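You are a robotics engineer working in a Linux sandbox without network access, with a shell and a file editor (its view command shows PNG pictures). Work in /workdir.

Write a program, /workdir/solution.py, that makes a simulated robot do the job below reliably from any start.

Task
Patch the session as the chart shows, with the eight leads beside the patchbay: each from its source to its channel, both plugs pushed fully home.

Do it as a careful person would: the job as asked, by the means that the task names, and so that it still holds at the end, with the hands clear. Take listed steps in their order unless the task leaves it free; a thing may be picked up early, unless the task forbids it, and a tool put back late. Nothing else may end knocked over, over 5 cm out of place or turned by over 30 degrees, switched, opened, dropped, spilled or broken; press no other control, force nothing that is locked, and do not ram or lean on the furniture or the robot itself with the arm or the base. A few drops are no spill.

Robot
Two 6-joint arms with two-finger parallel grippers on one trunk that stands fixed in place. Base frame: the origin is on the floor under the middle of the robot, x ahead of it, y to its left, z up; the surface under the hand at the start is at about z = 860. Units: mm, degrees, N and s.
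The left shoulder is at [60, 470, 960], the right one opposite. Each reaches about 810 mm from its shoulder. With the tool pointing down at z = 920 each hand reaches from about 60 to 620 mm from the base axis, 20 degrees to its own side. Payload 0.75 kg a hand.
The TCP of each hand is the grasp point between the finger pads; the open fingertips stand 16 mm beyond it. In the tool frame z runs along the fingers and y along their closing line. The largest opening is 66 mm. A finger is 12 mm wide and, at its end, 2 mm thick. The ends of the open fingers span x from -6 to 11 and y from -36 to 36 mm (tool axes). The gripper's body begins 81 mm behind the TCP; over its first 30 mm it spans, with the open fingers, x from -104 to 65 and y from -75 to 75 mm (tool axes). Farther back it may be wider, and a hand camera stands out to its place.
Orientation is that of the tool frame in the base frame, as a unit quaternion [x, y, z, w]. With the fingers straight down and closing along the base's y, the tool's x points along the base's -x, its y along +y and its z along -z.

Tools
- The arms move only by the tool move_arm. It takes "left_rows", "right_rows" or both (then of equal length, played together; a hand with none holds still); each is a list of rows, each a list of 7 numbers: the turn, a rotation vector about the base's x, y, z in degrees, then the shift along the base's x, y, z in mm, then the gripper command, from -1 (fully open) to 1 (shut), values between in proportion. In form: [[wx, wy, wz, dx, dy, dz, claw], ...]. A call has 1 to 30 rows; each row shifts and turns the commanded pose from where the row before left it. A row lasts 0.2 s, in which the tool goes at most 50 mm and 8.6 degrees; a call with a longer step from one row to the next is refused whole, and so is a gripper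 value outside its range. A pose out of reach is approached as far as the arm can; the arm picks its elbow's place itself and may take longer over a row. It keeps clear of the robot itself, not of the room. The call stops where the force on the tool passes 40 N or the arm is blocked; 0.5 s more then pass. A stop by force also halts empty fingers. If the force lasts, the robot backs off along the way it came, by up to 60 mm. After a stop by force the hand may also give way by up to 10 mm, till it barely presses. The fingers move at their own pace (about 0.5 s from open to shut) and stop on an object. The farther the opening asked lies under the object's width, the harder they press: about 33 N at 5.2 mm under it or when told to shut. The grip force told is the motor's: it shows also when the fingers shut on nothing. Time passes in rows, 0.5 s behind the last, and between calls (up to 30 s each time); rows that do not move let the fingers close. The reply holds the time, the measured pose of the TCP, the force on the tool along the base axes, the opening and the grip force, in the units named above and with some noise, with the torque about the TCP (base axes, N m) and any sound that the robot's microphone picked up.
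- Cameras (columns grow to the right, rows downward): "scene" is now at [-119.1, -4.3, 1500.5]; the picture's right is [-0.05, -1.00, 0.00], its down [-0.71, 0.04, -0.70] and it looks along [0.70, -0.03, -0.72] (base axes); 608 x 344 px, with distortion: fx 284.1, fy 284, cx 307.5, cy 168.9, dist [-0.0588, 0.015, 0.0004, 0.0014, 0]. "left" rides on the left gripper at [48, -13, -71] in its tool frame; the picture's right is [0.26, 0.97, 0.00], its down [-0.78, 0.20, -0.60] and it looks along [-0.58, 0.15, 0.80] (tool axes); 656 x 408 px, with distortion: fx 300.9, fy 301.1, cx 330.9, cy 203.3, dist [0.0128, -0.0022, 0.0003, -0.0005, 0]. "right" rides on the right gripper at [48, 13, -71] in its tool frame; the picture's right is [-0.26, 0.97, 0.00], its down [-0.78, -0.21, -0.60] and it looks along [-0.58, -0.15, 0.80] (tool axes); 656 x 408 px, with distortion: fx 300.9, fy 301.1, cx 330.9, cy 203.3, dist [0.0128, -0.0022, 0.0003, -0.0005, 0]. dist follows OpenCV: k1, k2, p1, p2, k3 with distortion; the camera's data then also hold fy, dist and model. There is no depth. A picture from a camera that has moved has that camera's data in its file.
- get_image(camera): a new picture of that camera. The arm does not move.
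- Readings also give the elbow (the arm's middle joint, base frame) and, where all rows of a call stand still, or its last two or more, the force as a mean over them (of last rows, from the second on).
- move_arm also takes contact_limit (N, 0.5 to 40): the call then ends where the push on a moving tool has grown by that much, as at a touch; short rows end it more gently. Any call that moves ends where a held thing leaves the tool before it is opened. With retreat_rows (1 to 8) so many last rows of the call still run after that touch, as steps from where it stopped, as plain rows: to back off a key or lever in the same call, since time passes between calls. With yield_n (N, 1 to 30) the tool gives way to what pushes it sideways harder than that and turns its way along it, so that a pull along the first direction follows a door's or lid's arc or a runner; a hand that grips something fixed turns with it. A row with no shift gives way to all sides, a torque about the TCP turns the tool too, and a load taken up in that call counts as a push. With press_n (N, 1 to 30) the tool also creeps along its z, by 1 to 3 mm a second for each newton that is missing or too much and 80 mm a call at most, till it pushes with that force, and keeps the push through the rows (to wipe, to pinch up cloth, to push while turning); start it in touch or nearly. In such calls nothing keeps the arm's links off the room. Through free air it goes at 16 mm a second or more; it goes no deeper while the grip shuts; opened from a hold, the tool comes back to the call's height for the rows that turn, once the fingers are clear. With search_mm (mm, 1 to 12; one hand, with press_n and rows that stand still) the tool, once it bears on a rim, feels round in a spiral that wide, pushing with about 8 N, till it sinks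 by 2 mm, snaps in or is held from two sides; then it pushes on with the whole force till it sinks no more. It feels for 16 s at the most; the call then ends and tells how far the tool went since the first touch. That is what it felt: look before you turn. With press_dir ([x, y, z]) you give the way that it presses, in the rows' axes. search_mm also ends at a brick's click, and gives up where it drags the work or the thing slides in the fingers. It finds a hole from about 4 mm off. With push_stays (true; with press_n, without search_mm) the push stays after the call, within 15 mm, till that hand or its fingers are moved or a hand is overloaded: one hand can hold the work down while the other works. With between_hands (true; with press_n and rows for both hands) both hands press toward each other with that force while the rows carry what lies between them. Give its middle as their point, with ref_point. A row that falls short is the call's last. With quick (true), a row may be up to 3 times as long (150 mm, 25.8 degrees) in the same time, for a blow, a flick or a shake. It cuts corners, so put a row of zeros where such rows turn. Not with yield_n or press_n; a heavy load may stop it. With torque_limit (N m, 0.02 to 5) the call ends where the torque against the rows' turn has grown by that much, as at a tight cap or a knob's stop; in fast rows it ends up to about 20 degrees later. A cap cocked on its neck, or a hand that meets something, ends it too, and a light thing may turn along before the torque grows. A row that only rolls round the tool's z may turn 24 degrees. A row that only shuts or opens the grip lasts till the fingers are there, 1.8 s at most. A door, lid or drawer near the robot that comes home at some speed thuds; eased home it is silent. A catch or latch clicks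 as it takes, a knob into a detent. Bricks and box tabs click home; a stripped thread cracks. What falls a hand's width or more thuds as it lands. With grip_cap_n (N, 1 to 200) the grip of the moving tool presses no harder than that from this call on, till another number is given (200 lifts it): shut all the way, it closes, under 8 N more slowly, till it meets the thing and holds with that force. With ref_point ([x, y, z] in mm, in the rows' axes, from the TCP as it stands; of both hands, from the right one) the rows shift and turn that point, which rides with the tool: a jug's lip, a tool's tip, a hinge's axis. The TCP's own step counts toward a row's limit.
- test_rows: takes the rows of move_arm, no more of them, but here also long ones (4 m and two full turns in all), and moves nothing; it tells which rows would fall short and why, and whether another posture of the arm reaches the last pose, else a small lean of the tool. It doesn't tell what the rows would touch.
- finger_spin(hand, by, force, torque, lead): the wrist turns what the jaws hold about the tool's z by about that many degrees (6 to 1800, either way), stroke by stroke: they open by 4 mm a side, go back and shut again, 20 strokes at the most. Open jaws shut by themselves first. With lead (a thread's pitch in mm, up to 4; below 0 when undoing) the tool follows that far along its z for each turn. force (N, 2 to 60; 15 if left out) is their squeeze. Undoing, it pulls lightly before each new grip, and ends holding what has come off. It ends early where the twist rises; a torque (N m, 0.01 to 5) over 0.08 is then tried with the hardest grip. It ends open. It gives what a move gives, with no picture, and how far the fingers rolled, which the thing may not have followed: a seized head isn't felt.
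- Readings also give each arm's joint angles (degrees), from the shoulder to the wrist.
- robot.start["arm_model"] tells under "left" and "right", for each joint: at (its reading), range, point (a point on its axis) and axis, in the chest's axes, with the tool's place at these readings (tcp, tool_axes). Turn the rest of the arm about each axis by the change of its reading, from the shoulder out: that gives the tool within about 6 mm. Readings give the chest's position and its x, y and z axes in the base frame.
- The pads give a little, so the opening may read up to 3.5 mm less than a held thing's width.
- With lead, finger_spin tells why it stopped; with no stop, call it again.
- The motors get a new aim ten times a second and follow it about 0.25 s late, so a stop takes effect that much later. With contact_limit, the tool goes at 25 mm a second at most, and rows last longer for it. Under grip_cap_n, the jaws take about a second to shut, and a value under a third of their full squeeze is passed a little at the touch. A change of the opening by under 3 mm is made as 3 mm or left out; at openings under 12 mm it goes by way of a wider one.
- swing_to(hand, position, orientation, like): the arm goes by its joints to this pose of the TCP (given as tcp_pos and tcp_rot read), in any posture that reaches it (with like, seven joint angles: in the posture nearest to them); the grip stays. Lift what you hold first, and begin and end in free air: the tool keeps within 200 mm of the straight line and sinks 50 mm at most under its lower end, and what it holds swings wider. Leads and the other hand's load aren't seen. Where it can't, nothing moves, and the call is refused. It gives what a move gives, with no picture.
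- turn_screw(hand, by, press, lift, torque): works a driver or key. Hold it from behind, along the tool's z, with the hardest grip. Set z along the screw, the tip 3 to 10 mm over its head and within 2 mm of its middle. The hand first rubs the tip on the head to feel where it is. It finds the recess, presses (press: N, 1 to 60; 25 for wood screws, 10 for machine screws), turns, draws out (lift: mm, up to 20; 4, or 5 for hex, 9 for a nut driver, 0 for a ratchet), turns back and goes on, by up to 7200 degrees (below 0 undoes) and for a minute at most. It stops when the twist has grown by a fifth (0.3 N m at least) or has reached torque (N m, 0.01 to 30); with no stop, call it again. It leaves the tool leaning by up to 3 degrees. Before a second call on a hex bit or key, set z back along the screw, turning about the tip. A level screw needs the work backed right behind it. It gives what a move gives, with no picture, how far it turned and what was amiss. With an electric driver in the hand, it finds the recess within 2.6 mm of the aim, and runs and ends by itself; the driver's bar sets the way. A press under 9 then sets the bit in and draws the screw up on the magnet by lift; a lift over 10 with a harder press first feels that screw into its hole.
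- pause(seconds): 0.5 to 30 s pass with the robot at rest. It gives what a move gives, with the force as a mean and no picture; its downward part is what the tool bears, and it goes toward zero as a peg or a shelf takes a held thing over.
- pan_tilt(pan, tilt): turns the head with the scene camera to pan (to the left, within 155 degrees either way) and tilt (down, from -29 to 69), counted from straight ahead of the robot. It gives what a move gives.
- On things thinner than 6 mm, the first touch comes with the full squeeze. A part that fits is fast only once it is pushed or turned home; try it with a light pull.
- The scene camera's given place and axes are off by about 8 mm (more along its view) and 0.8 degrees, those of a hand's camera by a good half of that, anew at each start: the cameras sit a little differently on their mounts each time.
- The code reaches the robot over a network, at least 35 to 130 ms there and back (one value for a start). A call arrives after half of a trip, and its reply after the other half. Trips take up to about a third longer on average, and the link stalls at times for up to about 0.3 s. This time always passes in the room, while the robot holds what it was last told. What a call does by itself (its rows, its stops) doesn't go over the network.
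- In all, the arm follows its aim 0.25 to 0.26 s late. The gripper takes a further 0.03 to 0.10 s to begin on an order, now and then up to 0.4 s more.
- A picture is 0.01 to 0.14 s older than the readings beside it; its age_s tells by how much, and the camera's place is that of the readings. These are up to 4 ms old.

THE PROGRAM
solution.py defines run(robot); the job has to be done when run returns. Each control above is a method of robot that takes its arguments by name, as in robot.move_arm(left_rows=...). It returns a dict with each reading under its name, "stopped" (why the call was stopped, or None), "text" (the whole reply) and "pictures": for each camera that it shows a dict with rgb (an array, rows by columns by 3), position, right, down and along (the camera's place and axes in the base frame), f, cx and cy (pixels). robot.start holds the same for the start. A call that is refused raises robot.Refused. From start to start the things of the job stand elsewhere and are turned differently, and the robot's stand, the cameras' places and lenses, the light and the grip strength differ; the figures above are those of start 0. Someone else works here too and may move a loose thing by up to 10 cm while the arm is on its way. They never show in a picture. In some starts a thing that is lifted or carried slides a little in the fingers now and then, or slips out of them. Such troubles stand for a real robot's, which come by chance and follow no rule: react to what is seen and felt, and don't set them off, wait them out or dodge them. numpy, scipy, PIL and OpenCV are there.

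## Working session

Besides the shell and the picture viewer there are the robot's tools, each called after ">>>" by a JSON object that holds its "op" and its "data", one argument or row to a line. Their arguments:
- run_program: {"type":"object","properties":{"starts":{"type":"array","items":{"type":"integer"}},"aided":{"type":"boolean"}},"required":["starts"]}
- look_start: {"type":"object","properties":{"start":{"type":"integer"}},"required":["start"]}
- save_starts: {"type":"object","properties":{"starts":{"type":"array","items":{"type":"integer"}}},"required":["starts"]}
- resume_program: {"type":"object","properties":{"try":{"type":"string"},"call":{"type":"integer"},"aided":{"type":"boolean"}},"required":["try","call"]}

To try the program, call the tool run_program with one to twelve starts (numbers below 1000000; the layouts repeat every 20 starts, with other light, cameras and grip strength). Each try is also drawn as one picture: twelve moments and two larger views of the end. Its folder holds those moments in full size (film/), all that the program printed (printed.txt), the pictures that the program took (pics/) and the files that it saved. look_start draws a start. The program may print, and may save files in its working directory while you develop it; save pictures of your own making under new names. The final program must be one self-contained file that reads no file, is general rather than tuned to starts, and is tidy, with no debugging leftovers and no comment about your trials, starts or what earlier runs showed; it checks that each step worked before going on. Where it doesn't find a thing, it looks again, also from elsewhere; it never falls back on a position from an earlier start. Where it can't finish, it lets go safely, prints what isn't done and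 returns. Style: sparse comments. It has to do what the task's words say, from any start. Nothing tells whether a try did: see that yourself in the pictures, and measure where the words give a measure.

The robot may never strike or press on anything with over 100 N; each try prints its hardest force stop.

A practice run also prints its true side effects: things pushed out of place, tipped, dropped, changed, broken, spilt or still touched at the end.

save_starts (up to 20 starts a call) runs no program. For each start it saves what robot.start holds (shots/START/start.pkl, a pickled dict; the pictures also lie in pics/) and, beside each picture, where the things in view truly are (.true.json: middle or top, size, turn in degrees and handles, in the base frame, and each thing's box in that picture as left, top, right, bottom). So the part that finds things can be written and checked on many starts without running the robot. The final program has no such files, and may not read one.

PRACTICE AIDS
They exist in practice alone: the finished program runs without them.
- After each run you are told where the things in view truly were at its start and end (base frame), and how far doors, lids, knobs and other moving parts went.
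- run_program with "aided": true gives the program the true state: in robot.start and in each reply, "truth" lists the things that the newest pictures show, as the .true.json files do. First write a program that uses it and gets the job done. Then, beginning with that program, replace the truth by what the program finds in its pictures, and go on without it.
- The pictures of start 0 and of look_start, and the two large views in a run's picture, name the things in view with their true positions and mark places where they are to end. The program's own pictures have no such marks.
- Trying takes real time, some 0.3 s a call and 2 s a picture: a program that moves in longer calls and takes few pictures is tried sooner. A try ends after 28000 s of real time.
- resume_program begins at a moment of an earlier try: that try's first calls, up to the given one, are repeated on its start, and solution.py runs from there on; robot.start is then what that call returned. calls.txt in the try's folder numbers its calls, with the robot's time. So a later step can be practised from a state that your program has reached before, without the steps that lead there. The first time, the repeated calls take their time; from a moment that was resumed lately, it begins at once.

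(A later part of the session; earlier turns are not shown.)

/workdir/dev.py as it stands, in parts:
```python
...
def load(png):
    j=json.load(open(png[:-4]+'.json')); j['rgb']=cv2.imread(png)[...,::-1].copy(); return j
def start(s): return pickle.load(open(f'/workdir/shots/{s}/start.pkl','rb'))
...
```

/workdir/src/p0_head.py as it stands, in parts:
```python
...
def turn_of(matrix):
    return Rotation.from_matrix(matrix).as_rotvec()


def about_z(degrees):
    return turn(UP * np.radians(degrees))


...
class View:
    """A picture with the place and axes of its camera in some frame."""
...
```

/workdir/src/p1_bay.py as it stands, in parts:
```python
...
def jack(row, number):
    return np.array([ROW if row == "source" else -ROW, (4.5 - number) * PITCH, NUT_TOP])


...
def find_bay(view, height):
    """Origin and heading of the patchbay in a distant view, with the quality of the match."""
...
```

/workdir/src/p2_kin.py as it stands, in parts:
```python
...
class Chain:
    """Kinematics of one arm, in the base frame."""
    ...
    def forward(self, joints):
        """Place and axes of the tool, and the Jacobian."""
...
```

View /workdir/start0/pics/000_scene.png

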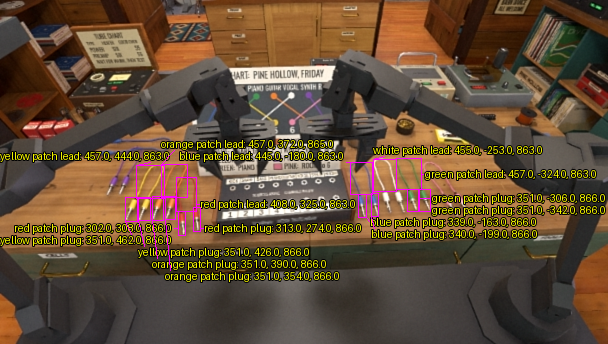

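```bash
cd /workdir && ls runs && ls runs/007_start0/im runs/008*/im runs/005*/im 2>/dev/null | head -80; cat e.py; cat mg.py crop.py
```

```text
002_start1
003_start0
004_start0
004_start20
005_start0
006_start0
007_start1
007_start14
007_start16
007_start17
007_start18
007_start19
007_start3
007_start4
007_start6
007_start7
007_start8
007_start9
008_start0
009_start0
009_start1
009_start3
009_start8
010_start0
010_start1
010_start12
010_start17
runs/005_start0/im:
005_l_far.png
007_l_near.png
009_l_near.png
011_l_near.png
012_r_near.png
014_l_in.png
015_r_in.png
017_l_in.png
019_l_in.png
021_l_in.png
022_r_in.png
024_l_open.png
026_l_off.png
028_s_.png
029_r_.png

runs/008_start0/im:
001_l_a.png
003_l_p12.png
005_l_p18.png
007_l_rel.png
009_l_up0.png
011_l_up1.png
013_l_up2.png
015_l_up3.png
017_l_up4.png
019_l_up5.png
021_l_up6.png
023_l_up7.png
def run(robot):
    x=X(robot); L='left'; R='right'; st=robot.start
    cmd={h:(np.array(st[h+'_tcp_pos']),Rot.from_quat(st[h+'_tcp_rot']).as_matrix()) for h in (L,R)}
    def send(T,g=-1):
        rows={}; D={}
        for h in cmd:
            p,Q=T[h]; p0,Q0=cmd[h]; D[h]=np.r_[np.degrees(turn_of(Q@Q0.T)),p-p0]; cmd[h]=(p,Q)
        n=int(max(max(np.linalg.norm(d[:3])/8,np.linalg.norm(d[3:])/40) for d in D.values()))+1
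        x.r=robot.move_arm(**{h+'_rows':[[*map(float,D[h]/n),g]]*n+[[0,0,0,0,0,0,g]] for h in D})
    o,yaw,q=find_bay(View(st['pictures']['scene']),910)
    try:
        for (dx,dy,dz,yw,pt) in ((-60,150,170,-20,0),(-30,130,100,-50,-28),(30,130,80,-20,-28),(0,150,120,-10,15),(0,150,120,30,10),(0,190,100,80,0),(0,160,140,80,15),(0,160,140,10,0),(0,150,120,-70,0),(-20,150,120,-100,10),(-30,130,100,-50,-28)):
            send({h:(o+[dx,s*dy,dz],ori(s*yw,pt).as_matrix()) for h,s in ((L,1),(R,-1))}); x.img(L,'p'); x.img(R,'p')
        look=(np.array([250,-130,1150.]),ori(90,-50).as_matrix())
        for yw in (0,45,90):
            send({L:(np.array([250,140,1080.]),ori(yw,0).as_matrix()),R:(np.array([250,-60,1130.]),ori(-90,50).as_matrix())} if 0 else {L:(np.array([250,140,1080.]),ori(yw,0).as_matrix()),R:(np.array([250,-90,1050.]),ori(90,-65).as_matrix())},claw(28)); x.img(R,'shape')
    finally: x.save()
import sys, cv2, numpy as np
# usage: mg.py out cols scale files...
out,cols,sc=sys.argv[1],int(sys.argv[2]),float(sys.argv[3])
ims=[]
for f in sys.argv[4:]:
    im=cv2.imread(f)
    c=np.zeros((408,656,3),np.uint8); 
    if im.shape[0]>408 or im.shape[1]>656:
        k=min(408/im.shape[0],656/im.shape[1]); im=cv2.resize(im,None,fx=k,fy=k,interpolation=cv2.INTER_AREA)
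    c[:im.shape[0],:im.shape[1]]=im[:408,:656]
    c=cv2.resize(c,None,fx=sc,fy=sc,interpolation=cv2.INTER_CUBIC if sc>1 else cv2.INTER_AREA)
    cv2.putText(c,f.split('/')[-1][:-4],(5,c.shape[0]-8),0,0.55,(0,255,255),2)
    ims.append(c)
while len(ims)%cols: ims.append(np.zeros_like(ims[0]))
cv2.imwrite(out,np.vstack([np.hstack(ims[i:i+cols]) for i in range(0,len(ims),cols)]))
import sys, cv2, numpy as np
# crop.py out scale file x0 y0 x1 y1 [file ...]
out,sc=sys.argv[1],float(sys.argv[2]); a=sys.argv[3:]; ims=[]
for i in range(0,len(a),5):
    im=cv2.imread(a[i]); x0,y0,x1,y1=map(int,a[i+1:i+5])
    c=cv2.resize(im[y0:y1,x0:x1],None,fx=sc,fy=sc,interpolation=cv2.INTER_CUBIC)
    c=(255*(c/255.)**0.7).astype(np.uint8)
    for x in range((x0//20+1)*20,x1,20): cv2.putText(c,str(x),(int((x-x0+.5)*sc),12),0,0.35,(0,255,255),1); cv2.line(c,(int((x-x0+.5)*sc),0),(int((x-x0+.5)*sc),6),(0,255,255))
    for y in range((y0//20+1)*20,y1,20): cv2.putText(c,str(y),(6,int((y-y0+.5)*sc)+4),0,0.35,(0,255,255),1); cv2.line(c,(0,int((y-y0+.5)*sc)),(6,int((y-y0+.5)*sc)),(0,255,255))
    ims.append(c)
H=max(i.shape[0] for i in ims)
cv2.imwrite(out,np.hstack([np.pad(i,((0,H-i.shape[0]),(0,4),(0,0))) for i in ims]))
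```

```bash
cd /workdir && cat shots/0/pics/*scene.true.json | head -c 5000; ls shots/0 shots/0/pics
```

```text
{"time_s": 0.0, "things": [{"name": "red patch lead", "centre": [408.0, 325.0, 863.0], "corners": [[336.0, 320.0, 866.0], [347.0, 285.0, 866.0], [464.0, 327.0, 862.0], [455.0, 356.0, 862.0]], "top_z": 867.0, "box": [176, 177, 196, 211]}, {"name": "red patch plug", "centre": [302.0, 308.0, 866.0], "size": [14.0, 14.0, 72.0], "yaw": 110.0, "tilt": 90, "foot_top_z": [857.0, 876.0], "box": [178, 211, 185, 235]}, {"name": "red patch plug", "centre": [313.0, 274.0, 866.0], "size": [14.0, 14.0, 72.0], "yaw": 109.0, "tilt": 90, "foot_top_z": [857.0, 876.0], "box": [193, 207, 200, 231]}, {"name": "blue patch lead", "centre": [445.0, -180.0, 863.0], "corners": [[375.0, -163.0, 866.0], [376.0, -199.0, 866.0], [500.0, -192.0, 862.0], [499.0, -162.0, 862.0]], "top_z": 867.0, "box": [350, 162, 372, 194]}, {"name": "blue patch plug", "centre": [339.0, -163.0, 866.0], "size": [14.0, 14.0, 72.0], "yaw": 91.0, "tilt": 90, "foot_top_z": [857.0, 876.0], "box": [358, 194, 366, 217]}, {"name": "blue patch plug", "centre": [340.0, -199.0, 866.0], "size": [14.0, 14.0, 72.0], "yaw": 91.0, "tilt": 90, "foot_top_z": [857.0, 876.0], "box": [371, 193, 378, 216]}, {"name": "yellow patch lead", "centre": [457.0, 444.0, 863.0], "corners": [[387.0, 462.0, 866.0], [387.0, 426.0, 866.0], [515.0, 429.0, 862.0], [515.0, 459.0, 862.0]], "top_z": 867.0, "box": [136, 165, 164, 198]}, {"name": "yellow patch plug", "centre": [351.0, 462.0, 866.0], "size": [14.0, 14.0, 72.0], "yaw": 90.0, "tilt": 90, "foot_top_z": [857.0, 876.0], "box": [125, 197, 137, 221]}, {"name": "yellow patch plug", "centre": [351.0, 426.0, 866.0], "size": [14.0, 14.0, 72.0], "yaw": 90.0, "tilt": 90, "foot_top_z": [857.0, 876.0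], "box": [138, 197, 150, 220]}, {"name": "green patch lead", "centre": [457.0, -324.0, 863.0], "corners": [[387.0, -306.0, 866.0], [387.0, -342.0, 866.0], [511.0, -342.0, 862.0], [515.0, -309.0, 862.0]], "top_z": 867.0, "box": [396, 158, 421, 189]}, {"name": "green patch plug", "centre": [351.0, -306.0, 866.0], "size": [14.0, 14.0, 72.0], "yaw": 90.0, "tilt": 90, "foot_top_z": [857.0, 876.0], "box": [407, 189, 418, 211]}, {"name": "green patch plug", "centre": [351.0, -342.0, 866.0], "size": [14.0, 14.0, 72.0], "yaw": 90.0, "tilt": 90, "foot_top_z": [857.0, 876.0], "box": [419, 189, 430, 211]}, {"name": "orange patch lead", "centre": [457.0, 372.0, 865.0], "corners": [[387.0, 390.0, 866.0], [387.0, 354.0, 866.0], [515.0, 357.0, 865.0], [515.0, 387.0, 862.0]], "top_z": 867.0, "box": [161, 164, 187, 197]}, {"name": "orange patch plug", "centre": [351.0, 390.0, 866.0], "size": [14.0, 14.0, 72.0], "yaw": 90.0, "tilt": 90, "foot_top_z": [857.0, 876.0], "box": [152, 196, 163, 220]}, {"name": "orange patch plug", "centre": [351.0, 354.0, 866.0], "size": [14.0, 14.0, 72.0], "yaw": 90.0, "tilt": 90, "foot_top_z": [857.0, 876.0], "box": [165, 196, 175, 219]}, {"name": "white patch lead", "centre": [455.0, -253.0, 863.0], "corners": [[384.0, -235.0, 866.0], [385.0, -271.0, 866.0], [509.0, -270.0, 862.0], [513.0, -237.0, 862.0]], "top_z": 867.0, "box": [373, 159, 396, 191]}]}shots/0:
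pics
start.pkl

shots/0/pics:
000_left.json
000_left.png
000_left.true.json
000_right.json
000_right.png
000_right.true.json
000_scene.json
000_scene.png
000_scene.true.json
```

```bash
cd /workdir && ls runs/007_start1/im runs/007_start1 && python3 mg.py v/a.png 3 0.8 $(ls runs/007_start16/im/*.png | head -9) && python3 mg.py v/b.png 3 0.8 runs/005_start0/im/005_l_far.png runs/005_start0/im/011_l_near.png runs/005_start0/im/012_r_near.png runs/005_start0/im/021_l_in.png runs/005_start0/im/022_r_in.png runs/005_start0/im/028_s_.png
```

```text
runs/007_start1:
calls.txt
film
film.png
im
log.pkl
pics
printed.txt
solution.py

runs/007_start1/im:
001_s_all.png
002_l_side.png
003_r_side.png
004_l_in.png
005_r_in.png
006_l_out.png
007_r_out.png
```

View /workdir/v/a.png

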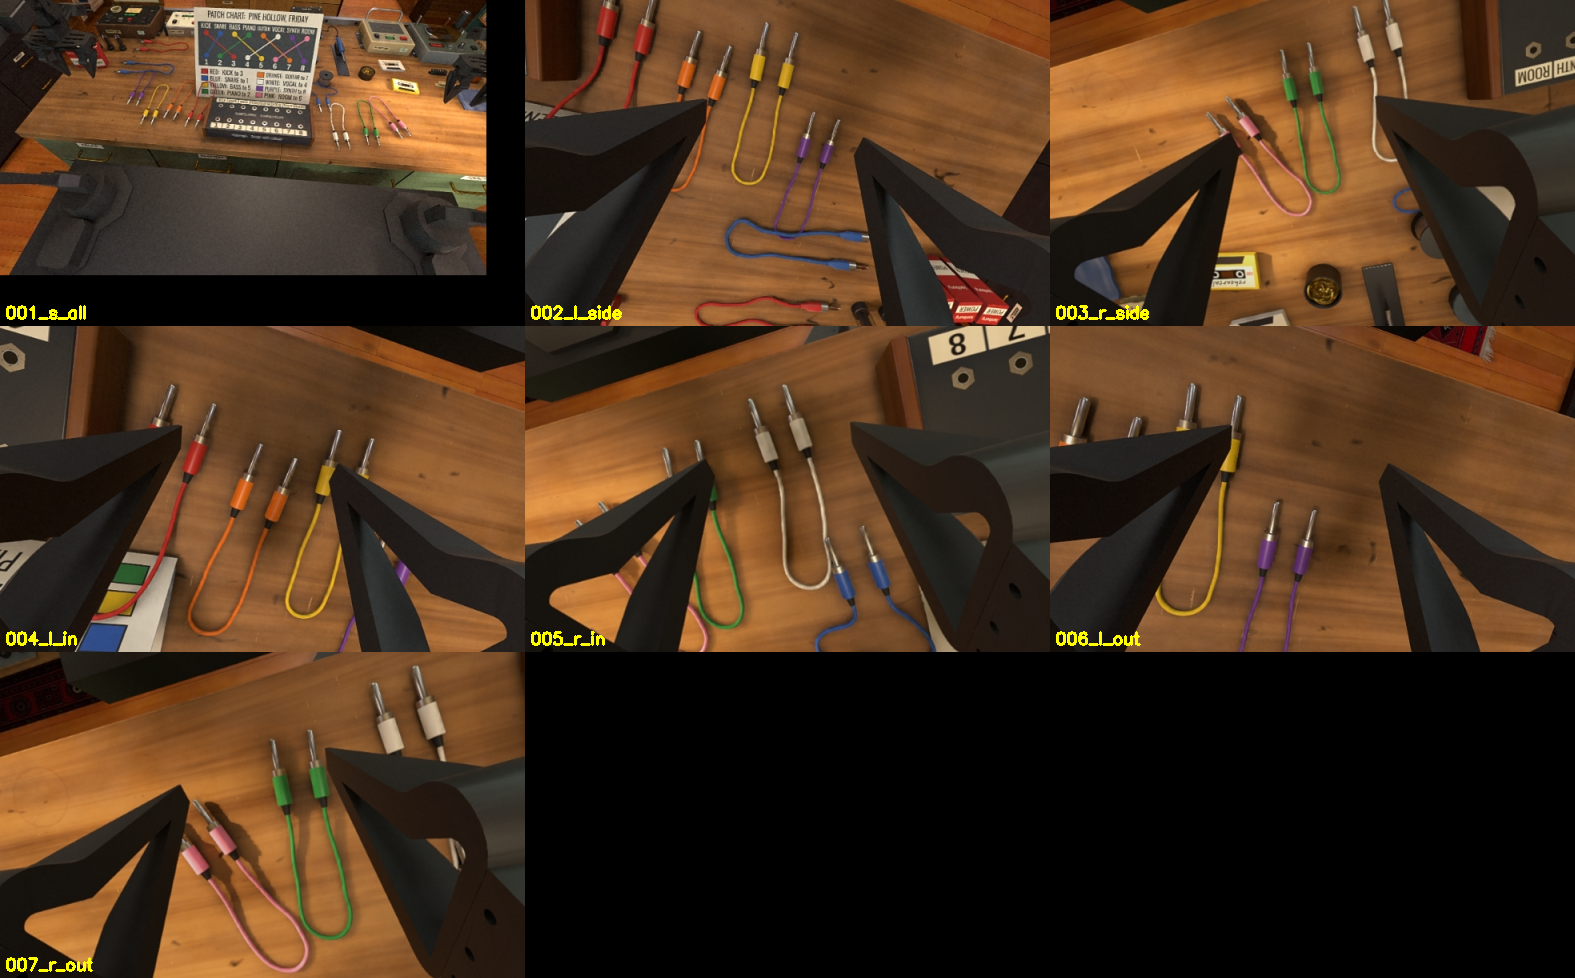

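View /workdir/v/b.png

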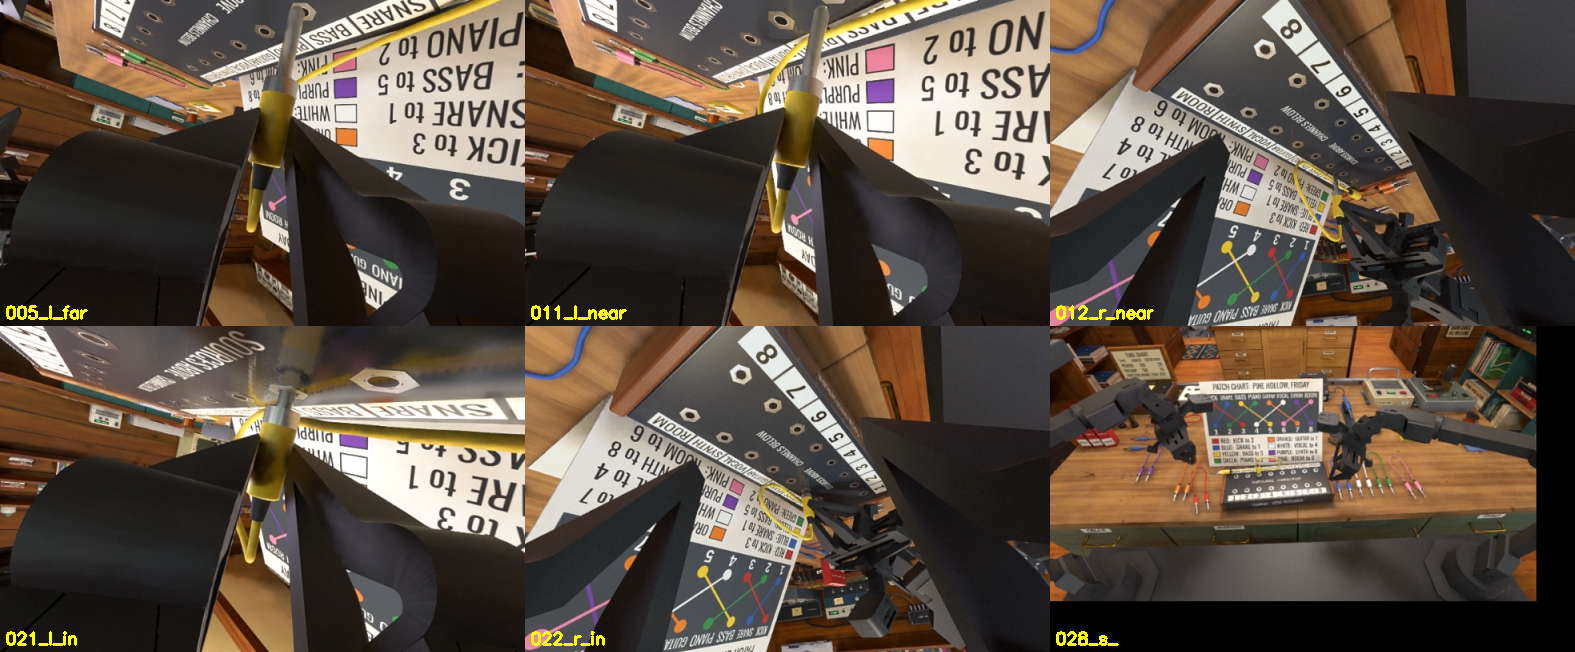

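```bash
cd /workdir && cat > t6.py <<'E'
from dev import *
CH={"red":(1,3),"blue":(2,1),"yellow":(3,5),"green":(4,2),"orange":(5,7),"white":(6,4),"purple":(7,8),"pink":(8,6)}
for s in range(20):
    st=start(s); v=View(st['pictures']['scene']); o,yaw,q=find_bay(v,910)
    out=[]
    for c,(a,b) in CH.items():
        d=[max(np.linalg.norm((o+about_z(yaw)@jack(r,n))[:2]-[60,sy*470]) for r,n in(('source',a),('channel',b))) for sy in(1,-1)]
        out.append(f"{c[:3]} {d[0]:.0f}/{d[1]:.0f}")
    print(s,o[:2].round(),yaw,round(q,2),' '.join(out))
    T=json.load(open(f'shots/{s}/pics/000_scene.true.json'))['things']
    print('      ',[(t['name'][:2],*(about_z(-yaw)@(np.array(t['centre'])-o))[:2].round().astype(int).tolist(),int(t['yaw']-90)) for t in T if 'plug' in t['name']])
st=start(0)
print(st['arm_model']['left']); print(st.keys())
E
python3 t6.py
```

```text
0 [371.  38.] 4.0 0.74 red 468/723 blu 474/694 yel 534/660 gre 533/660 ora 602/599 whi 597/595 pur 637/542 pin 663/532
       [('re', -50, 274, 20), ('re', -42, 240, 19), ('bl', -46, -198, 1), ('bl', -48, -234, 1), ('ye', 9, 424, 0), ('ye', 7, 389, 0), ('gr', -44, -342, 0), ('gr', -47, -378, 0), ('or', 4, 353, 0), ('or', 2, 317, 0)]
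1 [315. -31.] -4.0 0.72 red 498/641 blu 502/620 yel 564/572 gre 563/584 ora 633/505 whi 627/513 pur 668/441 pin 693/443
       [('re', 6, 246, 0), ('re', 9, 210, 0), ('bl', 37, -209, 15), ('bl', 49, -243, 15), ('ye', -42, 391, -1), ('ye', -39, 355, 0), ('gr', 12, -375, 0), ('gr', 14, -411, 0), ('or', -47, 317, 3), ('or', -43, 281, 3)]
2 [306.  72.] -2.0 0.81 red 404/730 blu 413/711 yel 468/659 gre 470/675 ora 536/590 whi 532/602 pur 570/523 pin 597/531
       [('re', -13, 246, 0), ('re', -12, 210, 0), ('bl', -5, -222, 5), ('bl', -1, -258, 5), ('ye', -13, 392, 1), ('ye', -12, 356, 1), ('gr', 9, -378, 0), ('gr', 10, -414, 0), ('or', -10, 322, 0), ('or', -9, 286, 0)]
3 [379.  47.] -2.0 0.65 red 466/739 blu 482/714 yel 526/672 gre 535/679 ora 590/607 whi 593/610 pur 623/545 pin 654/543
       [('re', 28, 242, 0), ('re', 29, 206, 0), ('bl', 30, -209, 0), ('bl', 31, -245, 0), ('ye', 1, 415, 2), ('ye', 3, 379, 2), ('gr', 35, -352, 0), ('gr', 36, -388, 0), ('or', 56, 338, -1), ('or', 56, 302, -1)]
4 [309.  44.] -2.0 0.82 red 429/706 blu 436/686 yel 495/636 gre 495/650 ora 563/567 whi 558/578 pur 598/501 pin 623/507
       [('re', 43, 261, -1), ('re', 43, 225, -1), ('bl', -12, -206, -4), ('bl', -13, -242, -4), ('ye', 94, 421, -28), ('ye', 78, 389, -28), ('gr', 3, -349, 1), ('gr', 4, -385, 1), ('or', -73, 299, 0), ('or', -71, 263, 0)]
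5 [ 412. -119.] -2.0 0.76 red 622/618 blu 627/588 yel 687/559 gre 687/553 ora 753/505 whi 750/492 pur 788/456 pin 815/435
       [('re', -19, 265, -5), ('re', -21, 229, -5), ('bl', -4, -189, 3), ('bl', -1, -225, 3), ('ye', -26, 430, 0), ('ye', -24, 394, 0), ('gr', 1, -337, 0), ('gr', 2, -373, 0), ('or', -57, 353, 2), ('or', -55, 317, 2)]
6 [375. -90.] 4.0 0.82 red 579/614 blu 574/584 yel 648/556 gre 640/548 ora 719/502 whi 707/488 pur 755/454 pin 776/433
       [('re', -24, 262, -2), ('re', -27, 226, -2), ('bl', -81, -209, 23), ('bl', -69, -242, 23), ('ye', 9, 403, -1), ('ye', 6, 367, -1), ('gr', 68, -361, -6), ('gr', 61, -397, -6), ('or', -1, 331, 0), ('or', -3, 295, 0)]
7 [ 320. -148.] -2.0 0.76 red 606/541 blu 601/513 yel 676/478 gre 667/479 ora 747/418 whi 735/413 pur 783/365 pin 804/350
       [('re', -48, 245, -11), ('re', -53, 208, -11), ('bl', -35, -208, -2), ('bl', -35, -244, -2), ('ye', -33, 409, 0), ('ye', -32, 373, 0), ('gr', -38, -359, 3), ('gr', -34, -395, 3), ('or', -38, 331, 10), ('or', -30, 296, 10)]
8 [457.  36.] 0.0 0.77 red 527/768 blu 546/737 yel 584/707 gre 596/704 ora 644/648 whi 651/641 pur 680/593 pin 710/580
       [('re', -6, 232, 0), ('re', -6, 196, 0), ('bl', -54, -231, 6), ('bl', -50, -266, 6), ('ye', 86, 375, 6), ('ye', 90, 340, 5), ('gr', -6, -392, 0), ('gr', -6, -428, 0), ('or', -12, 309, 12), ('or', -5, 274, 12)]
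9 [413. -88.] -6.0 0.8 red 597/647 blu 610/618 yel 657/584 gre 665/584 ora 721/524 whi 724/519 pur 754/469 pin 785/457
       [('re', -15, 248, 4), ('re', -8, 212, 4), ('bl', -16, -228, 1), ('bl', -11, -264, 1), ('ye', -54, 396, 0), ('ye', -50, 360, 0), ('gr', 15, -369, 3), ('gr', 20, -404, 3), ('or', -29, 324, -2), ('or', -28, 288, -2)]
10 [378.  24.] 2.0 0.81 red 484/715 blu 491/687 yel 548/651 gre 550/653 ora 615/590 whi 612/587 pur 650/532 pin 677/523
       [('re', -18, 245, 0), ('re', -19, 209, 0), ('bl', 18, -204, 3), ('bl', 20, -240, 5), ('ye', -13, 389, 0), ('ye', -14, 353, 0), ('gr', -40, -379, 0), ('gr', -41, -415, 0), ('or', -16, 317, 0), ('or', -17, 281, 0)]
11 [317.  64.] 0.0 0.75 red 416/726 blu 423/704 yel 482/657 gre 482/669 ora 550/589 whi 545/598 pur 585/524 pin 611/528
       [('re', -37, 252, 4), ('re', -34, 216, 4), ('bl', 8, -199, -1), ('bl', 7, -235, -1), ('ye', 35, 397, 0), ('ye', 35, 361, 0), ('gr', -16, -370, 0), ('gr', -16, -406, 0), ('or', -16, 326, 0), ('or', -16, 290, 0)]
12 [297. -22.] -2.0 0.74 red 482/640 blu 481/619 yel 550/571 gre 544/583 ora 620/504 whi 610/512 pur 656/440 pin 679/443
       [('re', -4, 240, 0), ('re', -3, 204, 0), ('bl', -16, -224, 0), ('bl', -15, -260, 0), ('ye', -19, 384, -9), ('ye', -20, 348, -1), ('gr', 17, -384, 0), ('gr', 19, -420, 0), ('or', -7, 312, 0), ('or', -6, 276, 0)]
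13 [ 366. -101.] -2.0 0.84 red 584/606 blu 586/576 yel 650/543 gre 648/543 ora 719/484 whi 712/478 pur 754/431 pin 779/416
       [('re', -52, 250, 3), ('re', -50, 214, 3), ('bl', 4, -204, 2), ('bl', 6, -240, 2), ('ye', -30, 412, 0), ('ye', -29, 376, 0), ('gr', -3, -355, 0), ('gr', -2, -391, 0), ('or', -25, 324, -2), ('or', -25, 288, -2)]
14 [281.  60.] 4.0 0.7 red 402/707 blu 397/685 yel 472/638 gre 462/649 ora 544/572 whi 530/579 pur 581/507 pin 600/510
       [('re', 26, 248, 3), ('re', 25, 212, 3), ('bl', 62, -221, 7), ('bl', 63, -257, 8), ('ye', 31, 401, -3), ('ye', 27, 365, -3), ('gr', -16, -366, -1), ('gr', -18, -401, -1), ('or', 56, 325, 3), ('or', 55, 289, 3)]
15 [311. -37.] 0.0 0.73 red 501/631 blu 499/607 yel 571/564 gre 563/572 ora 641/500 whi 630/503 pur 677/439 pin 699/436
       [('re', 11, 253, -6), ('re', 7, 218, -6), ('bl', -16, -225, 1), ('bl', -16, -261, 0), ('ye', -10, 399, 0), ('ye', -10, 363, 0), ('gr', 90, -367, 20), ('gr', 103, -401, 20), ('or', -10, 327, 0), ('or', -10, 291, 0)]
16 [361.  18.] 0.0 0.8 red 479/703 blu 487/677 yel 544/637 gre 545/642 ora 611/574 whi 607/574 pur 645/513 pin 672/509
       [('re', -5, 234, -10), ('re', -11, 198, -10), ('bl', 105, -226, 7), ('bl', 109, -262, 7), ('ye', -10, 394, 0), ('ye', -10, 358, 0), ('gr', -17, -374, -2), ('gr', -18, -410, -2), ('or', 25, 317, -9), ('or', 19, 282, -9)]
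17 [395. -60.] -2.0 0.76 red 563/656 blu 571/626 yel 627/593 gre 630/592 ora 693/533 whi 691/527 pur 727/479 pin 756/466
       [('re', 27, 268, -13), ('re', 20, 232, -13), ('bl', 13, -201, 0), ('bl', 14, -237, 0), ('ye', -28, 422, 3), ('ye', -24, 386, 3), ('gr', 17, -347, 1), ('gr', 18, -383, 0), ('or', -21, 346, -4), ('or', -22, 310, -4)]
18 [ 306. -127.] -4.0 0.82 red 581/552 blu 578/528 yel 650/486 gre 643/493 ora 721/423 whi 710/424 pur 756/364 pin 779/357
       [('re', 24, 248, -2), ('re', 26, 212, -2), ('bl', 102, -234, 20), ('bl', 115, -264, 18), ('ye', -17, 389, 3), ('ye', -12, 354, 3), ('gr', 22, -378, 0), ('gr', 24, -414, 0), ('or', -66, 287, -5), ('or', -67, 251, -5)]
19 [ 378. -113.] -4.0 0.75 red 600/605 blu 605/575 yel 665/542 gre 665/541 ora 732/483 whi 728/476 pur 766/429 pin 793/415
       [('re', -96, 251, 6), ('re', -89, 216, 6), ('bl', 87, -205, -14), ('bl', 80, -240, -14), ('ye', -37, 421, 0), ('ye', -35, 385, 0), ('gr', -39, -348, -1), ('gr', -37, -384, -1), ('or', 55, 356, -2), ('or', 57, 321, -2)]
{'at': [59.82, 11.25, 0.0, 69.96, -0.01, 99.97, 59.55], 'range': [[-175.0, 175.0], [-104.0, 70.0], [0.0, 0.0], [2.0, 178.0], [-175.0, 175.0], [-105.0, 126.0], [-175.0, 175.0]], 'point': [[60.0, 470.0, -48.0], [60.0, 470.0, 0.0], [60.0, 470.0, 0.0], [118.8, 368.9, 282.6], [218.2, 198.0, 313.2], [267.9, 112.6, 328.5], [266.8, 114.5, 223.7]], 'axis': [[0.0, 0.0, -1.0], [0.8644, 0.5028, 0.0], [0.0, 0.0, 0.0], [0.8644, 0.5028, 0.0], [-0.4968, 0.8543, -0.1528], [0.8644, 0.5028, 0.0002], [0.0102, -0.0179, 0.9998]], 'slides': [False, False, False, False, False, False, False], 'tcp': [265.9, 116.2, 128.7], 'tool_axes': [[-0.9999, 0.0038, 0.0095], [0.004, 0.9998, 0.0179], [-0.0094, 0.0179, -0.9998]]}
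dict_keys(['stopped', 'text', 'clock', 'left_tcp_pos', 'left_tcp_rot', 'left_contact_force', 'left_torque', 'left_finger_gap', 'left_grip_force', 'left_joint angles', 'left_elbow', 'right_tcp_pos', 'right_tcp_rot', 'right_contact_force', 'right_torque', 'right_finger_gap', 'right_grip_force', 'right_joint angles', 'right_elbow', 'chest position', 'chest axes', 'head pan, tilt', 'pictures', 'arm_model'])
```

```bash
cd /workdir && cat runs/008_start0/printed.txt | head -60; cat runs/008_start0/calls.txt | head -30; cat t5.py; cat t4.py; cat runs/010_start0/pics/$(ls runs/010_start0/pics | grep json | sed -n 5p)
```

```text
   held [([383.0, 103.0, 923.0], 1, [887.0, 959.0])] mean [1.0, -0.22, 1.79] [0.25, -0.03, 0.02] []
2 left at [381.9 116.7 944. ] err [ 0.7 -0.7 -0.8] [-2.  -1.6 -0. ] F [-5.8, 7.0, 15.0] gap 11.5 32.8 t 57.7 None
   held [([383.0, 103.0, 923.0], 1, [887.0, 959.0])] mean [-4.71, 5.52, 11.67] [0.24, 0.01, 0.0] []
4 left at [381.9 117.2 936.2] err [ 0.   0.5 -7.8] [-1.2 -0.9 -0.1] F [-5.5, 5.9, 19.2] gap 11.9 33.2 t 60.7 None
    {'heard': 'snap'}
   held [([383.0, 103.0, 916.0], 1, [880.0, 952.0])] mean [-5.1, 5.22, 17.04] [0.19, 0.02, 0.07] ['heard: snap']
6 left at [381.9 117.2 936.2] err [0. 0. 0.] [-0.2 -0.1  0. ] F [-5.1, 5.4, 18.3] gap 11.9 32.3 t 62.2 None
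   held [([383.0, 103.0, 916.0], 1, [880.0, 952.0])] mean [-5.19, 5.65, 19.4] [0.23, -0.05, 0.06] []
8 left at [381.8 117.2 936.3] err [-0.1  0.  -3.9] [ 0.2  0.1 -0. ] F [-5.1, 3.8, 11.3] gap 11.9 32.8 t 63.6 None
   held [([383.0, 103.0, 916.0], 1, [880.0, 952.0])] mean [-4.94, 4.33, 11.73] [-0.34, -0.37, -0.1] []
10 left at [381.7 117.2 936.4] err [-0.2  0.  -7.8] [ 0.6  0.4 -0.1] F [-0.8, -0.8, 6.3] gap 11.9 33.5 t 65.0 None
   held [([383.0, 103.0, 916.0], 1, [880.0, 952.0])] mean [-1.06, 0.22, 6.39] [-0.38, -0.37, -0.11] []
12 left at [381.5 117.4 936.6] err [ -0.4   0.2 -11.6] [ 1.   0.8 -0.1] F [2.5, -2.7, 4.4] gap 11.9 32.6 t 66.5 None
   held [([383.0, 103.0, 916.0], 1, [880.0, 952.0])] mean [2.56, -3.74, 3.68] [-0.34, -0.35, -0.14] []
14 left at [381.3 117.9 936.7] err [ -0.6   0.7 -15.5] [ 1.4  1.1 -0.2] F [4.6, -5.5, -0.2] gap 11.9 32.9 t 67.9 None
   held [([383.0, 103.0, 916.0], 1, [880.0, 952.0])] mean [4.72, -5.98, -0.15] [-0.39, -0.4, -0.1] []
16 left at [381.  118.  936.9] err [ -0.9   0.8 -19.3] [ 1.9  1.5 -0.2] F [9.1, -11.3, -4.2] gap 11.9 33.1 t 69.4 None
   held [([382.0, 103.0, 916.0], 1, [880.0, 952.0])] mean [9.36, -10.46, -4.18] [-0.28, -0.4, -0.06] []
18 left at [380.8 118.  937. ] err [ -1.1   0.8 -23.2] [ 2.2  1.7 -0.2] F [11.9, -12.9, -7.5] gap 11.9 32.8 t 70.8 None
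   TEXT ['clock: 70.8', "left joints allow a turn about the tool's z of: [30.0, -320.0]"]
   held [([382.0, 103.0, 916.0], 1, [880.0, 952.0])] mean [11.82, -14.12, -7.03] [-0.26, -0.4, 0.01] []
20 left at [380.4 118.1 937.2] err [-0.4  0.1 -3.8] [ 0.4  0.3 -0.1] F [15.9, -18.4, -10.5] gap 11.9 33.1 t 72.3 None
   held [([382.0, 103.0, 916.0], 1, [880.0, 952.0])] mean [15.72, -17.52, -10.92] [-0.15, -0.49, -0.01] []
22 left at [379.5 118.4 937.4] err [-1.3  0.4 -7.6] [ 0.9  0.7 -0.1] F [15.5, -16.5, -12.8] gap 11.9 32.5 t 73.7 None
   held [([381.0, 104.0, 916.0], 1, [880.0, 952.0])] mean [16.09, -17.81, -12.6] [-0.17, -0.37, -0.02] []
1 2.4 s move_arm
2 4.9 s move_arm
3 6.2 s move_arm
4 6.3 s get_image
5 7.3 s move_arm
6 7.3 s get_image
7 9.3 s move_arm
8 9.3 s get_image
9 10.3 s move_arm
10 10.3 s get_image
11 11.3 s move_arm
12 11.4 s get_image
13 13.4 s move_arm
14 13.5 s get_image
15 15.4 s move_arm
16 15.4 s get_image
17 17.6 s move_arm
18 17.7 s get_image
19 18.9 s pause
20 18.9 s get_image
21 20.1 s pause
22 20.2 s get_image
23 21.3 s pause
24 21.4 s get_image
25 22.6 s pause
26 24.1 s move_arm
27 26.3 s move_arm
28 29.7 s move_arm
29 31.5 s move_arm
30 31.5 s get_image
from dev import *
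SH={(0,'left'):[.5,-1.3,-2.1],(0,'right'):[0,3,2.7],(1,'left'):[8.3,2.4,-6.3],(1,'right'):[2,-1,-.6],(17,'left'):[4.4,.85,-7.2],(17,'right'):[-3.7,1,8.1]}
DATA={}
for s in (0,1,17):
    st=start(s); o,yaw,q=find_bay(View(st['pictures']['scene']),910); L=logpics(f'010_start{s}')
    for h in ('left','right'):
        K=Chain(st['arm_model'][h],np.array(st['chest position']),st['chest axes'])
        m=View(st['pictures'][h]).within(np.array(st[h+'_tcp_pos']),Rotation.from_quat(st[h+'_tcp_rot']).as_matrix())
        rows=[]
        for e in L:
            if f'_{h[0]}_p' not in e['img']: continue
            v=View(e['pic']); A=v.axes@m.axes.T; p=v.place-A@m.place
            q=K.solve(p,A,np.radians(np.array(e['r'][h+'_joint angles'])[JOINTS]))[0]
            mp=m.place+SH[s,h]
            prior=v.at(p+A@mp,v.axes).within(o,about_z(yaw))
            r=register(prior,28,(15,4))
            if r is None: print('none'); continue
            B=r[0].axes@m.axes.T; b=r[0].place-B@mp
            e6=np.r_[about_z(yaw)@b+o-p,np.degrees(turn_of(about_z(yaw)@B@A.T))]
            print(s,h[0],np.degrees(q).round(),r[1],e6,np.sqrt(np.diag(r[2]))[[0,2,3]])
            rows.append((q,b,B))
        DATA[s,h]=(K,rows,o,yaw)
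        def res(x,rows=rows):
            out=[]
            for q,b,B in rows:
                p,A,_=K.forward(q+np.radians(x[:6])); Z=about_z(yaw+x[9])
                out.append(np.r_[Z.T@(p-o-x[6:9])-b,np.degrees(turn_of(Z.T@A@B.T))*2])
            return np.r_[np.ravel(out),x[:6]/3,x[6:9]/10,x[9]/1.5]
        f=least_squares(res,np.zeros(10)); R=f.fun[:-10].reshape(-1,6); R[:,3:]/=2
        print('  fit',f.x,'rms',R.std(0),'max',np.abs(R).max(0))
pickle.dump({k:v[1:] for k,v in DATA.items()},open('reg.pkl','wb'))
from dev import *
ims=[]
for s in (1,3,4,6,7,8,9,14,16,17,18,19):
    e=logpics(f'007_start{s}')[0]; v=View(e['pic'])
    o,yaw,q=find_bay(v,910); v=v.within(o,about_z(yaw))
    r=register(v,10,(8,1.0)); 
    if r: v=r[0]
    im=v.sample(v.rgb,grid([60,0,-50],-EX,-EY,260,420,1.4))[0]
    P=lambda x,y:((420-y)/1.4,(320-x)/1.4)
    for x in (-150,-100,-70,0,70,100,150):
        for y in (-250,-200,-175,175,200,250): dot(im,P(x,y),(0,255,255),1)
    cv2.putText(im,'%d %d %d %d'%(s,o[0],o[1],yaw),(5,360),0,.6,(0,255,0),1); ims.append(im)
tile(ims,3)
{"position": [263.1, -112.2, 1147.2], "right": [-0.0868, 0.9962, -0.0042], "down": [0.8072, 0.0728, 0.5857], "along": [0.5839, 0.0474, -0.8105], "f": 300.9, "cx": 330.9, "cy": 203.3, "fy": 301.1, "dist": [0.0128, -0.0022, 0.0003, -0.0005, 0], "model": "radial", "age_s": 0.042}
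```

```bash
cd /workdir && cat t3.py; cat runs/005_start0/printed.txt | cut -c1-400 | tail -30
```

```text
from dev import *
for s in (0,1,3,8):
    m,cp,ca,log=pickle.load(open(f'runs/009_start{s}/fr.pkl','rb'))
    for h in ('left','right'):
        K=Chain(m[h],np.array(cp),ca); E=[];T=[];Q=[];Fs=[];Tq=[]
        for e in log[:-4]:
            r=e['r']; q0=np.radians(np.array(r[h+'_joint angles'])[JOINTS])
            q=K.solve(np.array(r[h+'_tcp_pos']),Rotation.from_quat(r[h+'_tcp_rot']).as_matrix(),q0)[0]/2+q0/2
            E.append(np.degrees(K.solve(*e['cmd'][h],q0)[0]-q)); J=K.forward(q)[2]; J[:3]/=1000; Q.append(np.degrees(q))
            T.append(-np.r_[J[:3,:3].T@r[h+'_contact_force'],J[3:,3:].T@r[h+'_torque']])
        E=np.array(E);T=np.array(T);D=np.diff(Q,axis=0)
        txt=''
        for j in range(6):
            k,c=np.polyfit(T[:,j],E[:,j],1); up=T[1:][D[:,j]>.15,j]; dn=T[1:][D[:,j]<-.15,j]
            txt+=' | k%.2f r%.2f up %.2f(%.2f) dn %.2f(%.2f)'%(k,np.std(E[:,j]-k*T[:,j]-c),up.mean(),up.std(),dn.mean(),dn.std())
        print(s,h[0],txt)
right_finger_gap: 65.9
right_grip_force: 0.0
right_joint angles: [52.5, -2.0, 0.0, 101.7, 8.7, 57.0, -21.5]
right_elbow: [89.8, -431.2, 1261.9]
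left joints allow a turn about the tool's z of: [40.0, -310.0]
the left tool went since the first touch: [-2.9, -0.7, -14.6]
chest position: [-0.1, -0.0, 959.8]
chest axes: [[1.0, 0.0, 0.0001], [0.0, 1.0, 0.0], [-0.0001, 0.0, 1.0]]
head pan, tilt: [-2.8, 45.7]
stopped in row 3 (left hand): it sank and bears again, or is held from two sides; the commanded pose is now the measured one
   held [383.0, 103.0, 923.0] 1 -37.0 [887.0, 959.0]
16 left at [382.4 116.4 943.7] err [ 1.2 -0.8 -1.1] [-1.7 -1.6  0.1] F [-13.5, 15.9, 19.3] gap 11.5 33.4 t 55.4 None
   held [383.0, 103.0, 923.0] 1 -37.0 [887.0, 959.0]
18 left at [382.8 116.1 943.2] err [ 1.6 -1.1 -1.6] [-2.3 -2.2  0. ] F [-18.4, 20.4, 24.0] gap 11.9 33.2 t 57.2 None
   held [383.0, 103.0, 923.0] 1 -36.0 [887.0, 959.0]
20 left at [382.7 115.2 942.3] err [ 1.5 -2.  -2.5] [-2.9 -2.8 -0.1] F [-1.8, 1.2, -0.1] gap 11.9 33.1 t 58.4 stopped in row 3 (left hand): the force on the tool passed its limit at 40 N (the readings are from after the stop); the commanded pose is now the measured one
    {'stops so far': '1, the hardest at 40 N', 'stopped in row 3 (left hand)': 'the force on the tool passed its limit at 40 N (the readings are from after the stop); the commanded pose is now the measured one'}
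   TEXT ['clock: 58.4', "left joints allow a turn about the tool's z of: [20.0, -330.0]", 'stops so far: 1, the hardest at 40 N', 'stopped in row 3 (left hand): the force on the tool passed its limit at 40 N (the readings are from after the stop); the commanded pose is now the measured one']
   held [383.0, 103.0, 923.0] 1 -36.0 [887.0, 959.0]
23 left at [381.8 114.8 941.6] err [-0.9 -0.4 -0.7] [ 0.2  0.4 -0.3] F [-1.6, 1.0, -2.3] gap 25.9 0.1 t 59.5 None
    {'stops so far': '1, the hardest at 40 N'}
   held [383.0, 103.0, 923.0] 0 -36.0 [887.0, 959.0]
25 left at [ 363.3  146.4 1002.2] err [ 0.6 -3.8 -0.1] [-0.1  0.3 -0.3] F [4.9, -6.6, -1.8] gap 25.9 0.1 t 60.8 None
    {'stops so far': '1, the hardest at 40 N'}
   held [383.0, 103.0, 923.0] 0 -36.0 [887.0, 959.0]
27 left at [ 301.6  251.2 1082.7] err [1.6 1.2 2.7] [-0.3  0.1  0.1] F [-4.6, 6.4, -4.9] gap 25.9 0.0 t 63.0 None
    {'stops so far': '1, the hardest at 40 N'}
    T {'name': 'yellow patch lead', 'centre': [399.0, 92.0, 938.0], 'corners': [[393.0, 193.0, 919.0], [409.0, 29.0, 938.0], [409.0, 29.0, 938.0], [393.0, 193.0, 919.0]], 'top_z': 982.0}
    T {'name': 'yellow patch plug', 'centre': [389.0, 228.0, 918.0], 'yaw': -173.0, 'tilt': 90, 'foot_top_z': [909.0, 928.0]}
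    T {'name': 'yellow patch plug', 'centre': [383.0, 103.0, 923.0], 'yaw': -36.0, 'tilt': 0, 'foot_top_z': [887.0, 959.0]}
```

```bash
cd /workdir && python3 t3.py; python3 t5.py | grep fit
```

```text
0 l  | k0.55 r0.21 up 0.35(0.24) dn -0.45(0.35) | k0.26 r0.39 up 0.38(0.88) dn -0.78(0.79) | k0.17 r0.18 up 1.79(0.87) dn -2.41(0.54) | k1.46 r0.26 up 0.05(0.07) dn -0.05(0.08) | k0.98 r0.18 up 0.11(0.04) dn -0.11(0.09) | k1.88 r0.30 up 0.08(0.04) dn -0.06(0.11)
0 r  | k0.47 r0.20 up 0.31(0.26) dn -0.37(0.30) | k0.31 r0.45 up 0.61(1.05) dn -1.10(1.02) | k0.15 r0.21 up 1.97(1.01) dn -2.26(1.16) | k1.06 r0.18 up 0.04(0.06) dn -0.03(0.06) | k0.59 r0.22 up 0.08(0.07) dn -0.08(0.10) | k1.99 r0.20 up 0.07(0.04) dn -0.06(0.06)
1 l  | k0.53 r0.24 up 0.36(0.32) dn -0.33(0.24) | k0.29 r0.43 up 0.55(0.92) dn -0.76(0.93) | k0.18 r0.20 up 1.94(0.97) dn -2.21(0.87) | k1.23 r0.23 up 0.04(0.07) dn -0.02(0.07) | k0.58 r0.19 up 0.06(0.09) dn -0.11(0.08) | k1.97 r0.28 up 0.10(0.06) dn -0.10(0.05)
1 r  | k0.26 r0.26 up 0.24(0.35) dn -0.20(0.36) | k0.30 r0.38 up 0.30(0.80) dn -0.70(0.71) | k0.17 r0.16 up 1.90(0.89) dn -1.92(0.93) | k1.10 r0.25 up 0.06(0.06) dn -0.04(0.08) | k0.84 r0.17 up 0.11(0.05) dn -0.09(0.07) | k0.95 r0.34 up 0.08(0.07) dn -0.07(0.09)
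3 l  | k0.43 r0.23 up 0.33(0.25) dn -0.40(0.27) | k0.26 r0.44 up 0.44(1.05) dn -0.83(0.89) | k0.17 r0.24 up 2.30(0.87) dn -2.59(0.82) | k0.99 r0.20 up 0.02(0.08) dn -0.01(0.06) | k0.93 r0.21 up 0.09(0.06) dn -0.10(0.08) | k1.78 r0.29 up 0.10(0.05) dn -0.08(0.07)
3 r  | k0.43 r0.26 up 0.35(0.29) dn -0.28(0.29) | k0.30 r0.46 up 0.54(1.02) dn -0.95(0.97) | k0.13 r0.35 up 1.73(1.14) dn -2.31(0.88) | k1.78 r0.21 up 0.06(0.05) dn -0.05(0.05) | k0.16 r0.26 up 0.08(0.09) dn -0.13(0.10) | k1.42 r0.27 up 0.06(0.05) dn -0.04(0.06)
8 l  | k0.48 r0.19 up 0.45(0.28) dn -0.35(0.29) | k0.24 r0.52 up 0.60(1.15) dn -0.81(0.91) | k0.16 r0.23 up 2.20(1.14) dn -2.90(0.78) | k0.97 r0.16 up 0.04(0.04) dn -0.01(0.08) | k0.47 r0.20 up 0.07(0.08) dn -0.10(0.08) | k2.34 r0.18 up 0.07(0.04) dn -0.06(0.06)
8 r  | k0.47 r0.21 up 0.22(0.28) dn -0.23(0.22) | k0.31 r0.46 up 0.45(1.16) dn -1.15(1.10) | k0.11 r0.26 up 1.74(1.22) dn -2.21(0.89) | k1.20 r0.24 up 0.08(0.04) dn -0.03(0.06) | k0.76 r0.27 up 0.10(0.07) dn -0.14(0.09) | k1.71 r0.30 up 0.09(0.04) dn -0.07(0.05)
  fit [-0.57  1.01 -1.98 -1.2   0.76  3.57 -6.61  7.06  3.3   0.12] rms [1.14 1.58 0.55 0.7  0.56 0.18] max [2.52 3.28 0.85 1.96 1.34 0.4 ]
  fit [-1.64  1.35 -1.33  1.8   0.29 -3.25 -4.03  4.69 -4.24 -0.97] rms [1.44 1.38 0.57 0.17 0.24 0.08] max [2.64 2.36 1.42 0.37 0.56 0.13]
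  fit [ 0.62  1.52 -2.21 -0.67 -0.95  0.89  1.85 -1.47  0.9  -0.06] rms [1.3  2.45 0.67 0.78 0.17 0.73] max [2.14 4.9  1.38 2.31 0.39 2.26]
  fit [-0.98  1.16 -1.92  0.55  1.04 -0.89  4.29  3.97  1.72  0.59] rms [1.3  1.49 0.77 0.17 0.31 0.11] max [2.61 2.74 1.39 0.31 0.86 0.3 ]
  fit [  0.83   2.79  -1.72  -1.26  -2.41  -2.38  10.63  -7.44 -16.49  -1.03] rms [ 2.35 11.77  2.73  0.91  0.87  1.  ] max [ 4.69 34.73  5.24  2.38  2.19  2.53]
  fit [-2.3   0.76 -4.81  1.71  2.5  -3.08 14.99 -5.77 17.69  3.74] rms [ 6.22 14.17  2.76  2.29  2.09  1.67] max [15.   36.33  6.43  3.44  6.47  2.58]
```

```bash
cd /workdir && cat > t7.py <<'E'
from dev import *
D=pickle.load(open('reg.pkl','rb'))
for (s,h),(rows,o,yaw) in D.items():
    if s==17: continue
    st=start(s); K=Chain(st['arm_model'][h],np.array(st['chest position']),st['chest axes'])
    for use in (0,1):
        def res(x):
            out=[]
            for q,b,B in rows:
                J=K.forward(q)[2]
                p,A,_=K.forward(q+np.radians(x[:6]-use*J[2]/400*np.r_[0,x[10],x[11],x[12],x[12],0])); Z=about_z(yaw+x[9])
                out.append(np.r_[Z.T@(p-o-x[6:9])-b,np.degrees(turn_of(Z.T@A@B.T))*2])
            out=np.ravel(out); out=np.sign(out)*np.sqrt(2*np.log1p(out**2/2))
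            return np.r_[out,x[:6]/2,x[6:8]/10,x[8]/1,x[9]/1.5,x[10:]/5]
        f=least_squares(res,np.zeros(13)); R=f.fun[:-13].reshape(-1,6); R[:,3:]/=2
        print(s,h[0],use,'fit',f.x,'rms',R.std(0))
print(K.forward(rows[0][0])[2][2])
E
python3 t7.py
```

```text
0 l 0 fit [-0.39  0.9  -1.27 -1.24  0.37  3.87 -8.32  7.83  0.21  0.23  0.    0.    0.  ] rms [0.87 1.05 0.42 0.39 0.39 0.13]
0 l 1 fit [-0.4   1.   -0.87 -1.23  0.34  3.87 -8.84  8.44  0.22  0.24 -0.24 -0.25  0.06] rms [0.85 1.06 0.38 0.39 0.39 0.13]
0 r 0 fit [-1.44  0.83 -1.27  1.75  0.68 -3.01 -6.52  4.05 -0.37 -0.99  0.    0.    0.  ] rms [1.1  1.05 0.58 0.17 0.21 0.09]
0 r 1 fit [-1.51  0.87 -0.01  1.78  0.62 -3.17 -7.39  2.5  -0.05 -0.93 -0.28 -1.18  1.95] rms [1.03 0.99 0.43 0.16 0.24 0.09]
1 l 0 fit [ 0.61  1.01 -1.27 -0.51 -1.59  1.02  0.92 -0.6  -0.16  0.22  0.    0.    0.  ] rms [0.96 1.36 0.58 0.37 0.14 0.36]
1 l 1 fit [ 0.56  1.69 -0.07 -0.48 -1.64  0.92  0.01  1.24  0.16  0.19 -0.97 -1.03  1.72] rms [0.87 1.35 0.37 0.4  0.16 0.35]
1 r 0 fit [-0.8   1.01 -1.43  0.53  0.67 -0.66  2.69  3.95  0.04  0.52  0.    0.    0.  ] rms [0.98 1.12 0.64 0.16 0.25 0.06]
1 r 1 fit [-0.84  0.79 -0.31  0.55  0.59 -0.7   1.42  2.06  0.07  0.51 -0.22 -0.77  0.35] rms [0.99 1.13 0.58 0.16 0.26 0.06]
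[   0.   -375.16 -297.65    1.2     1.37    0.  ]
```

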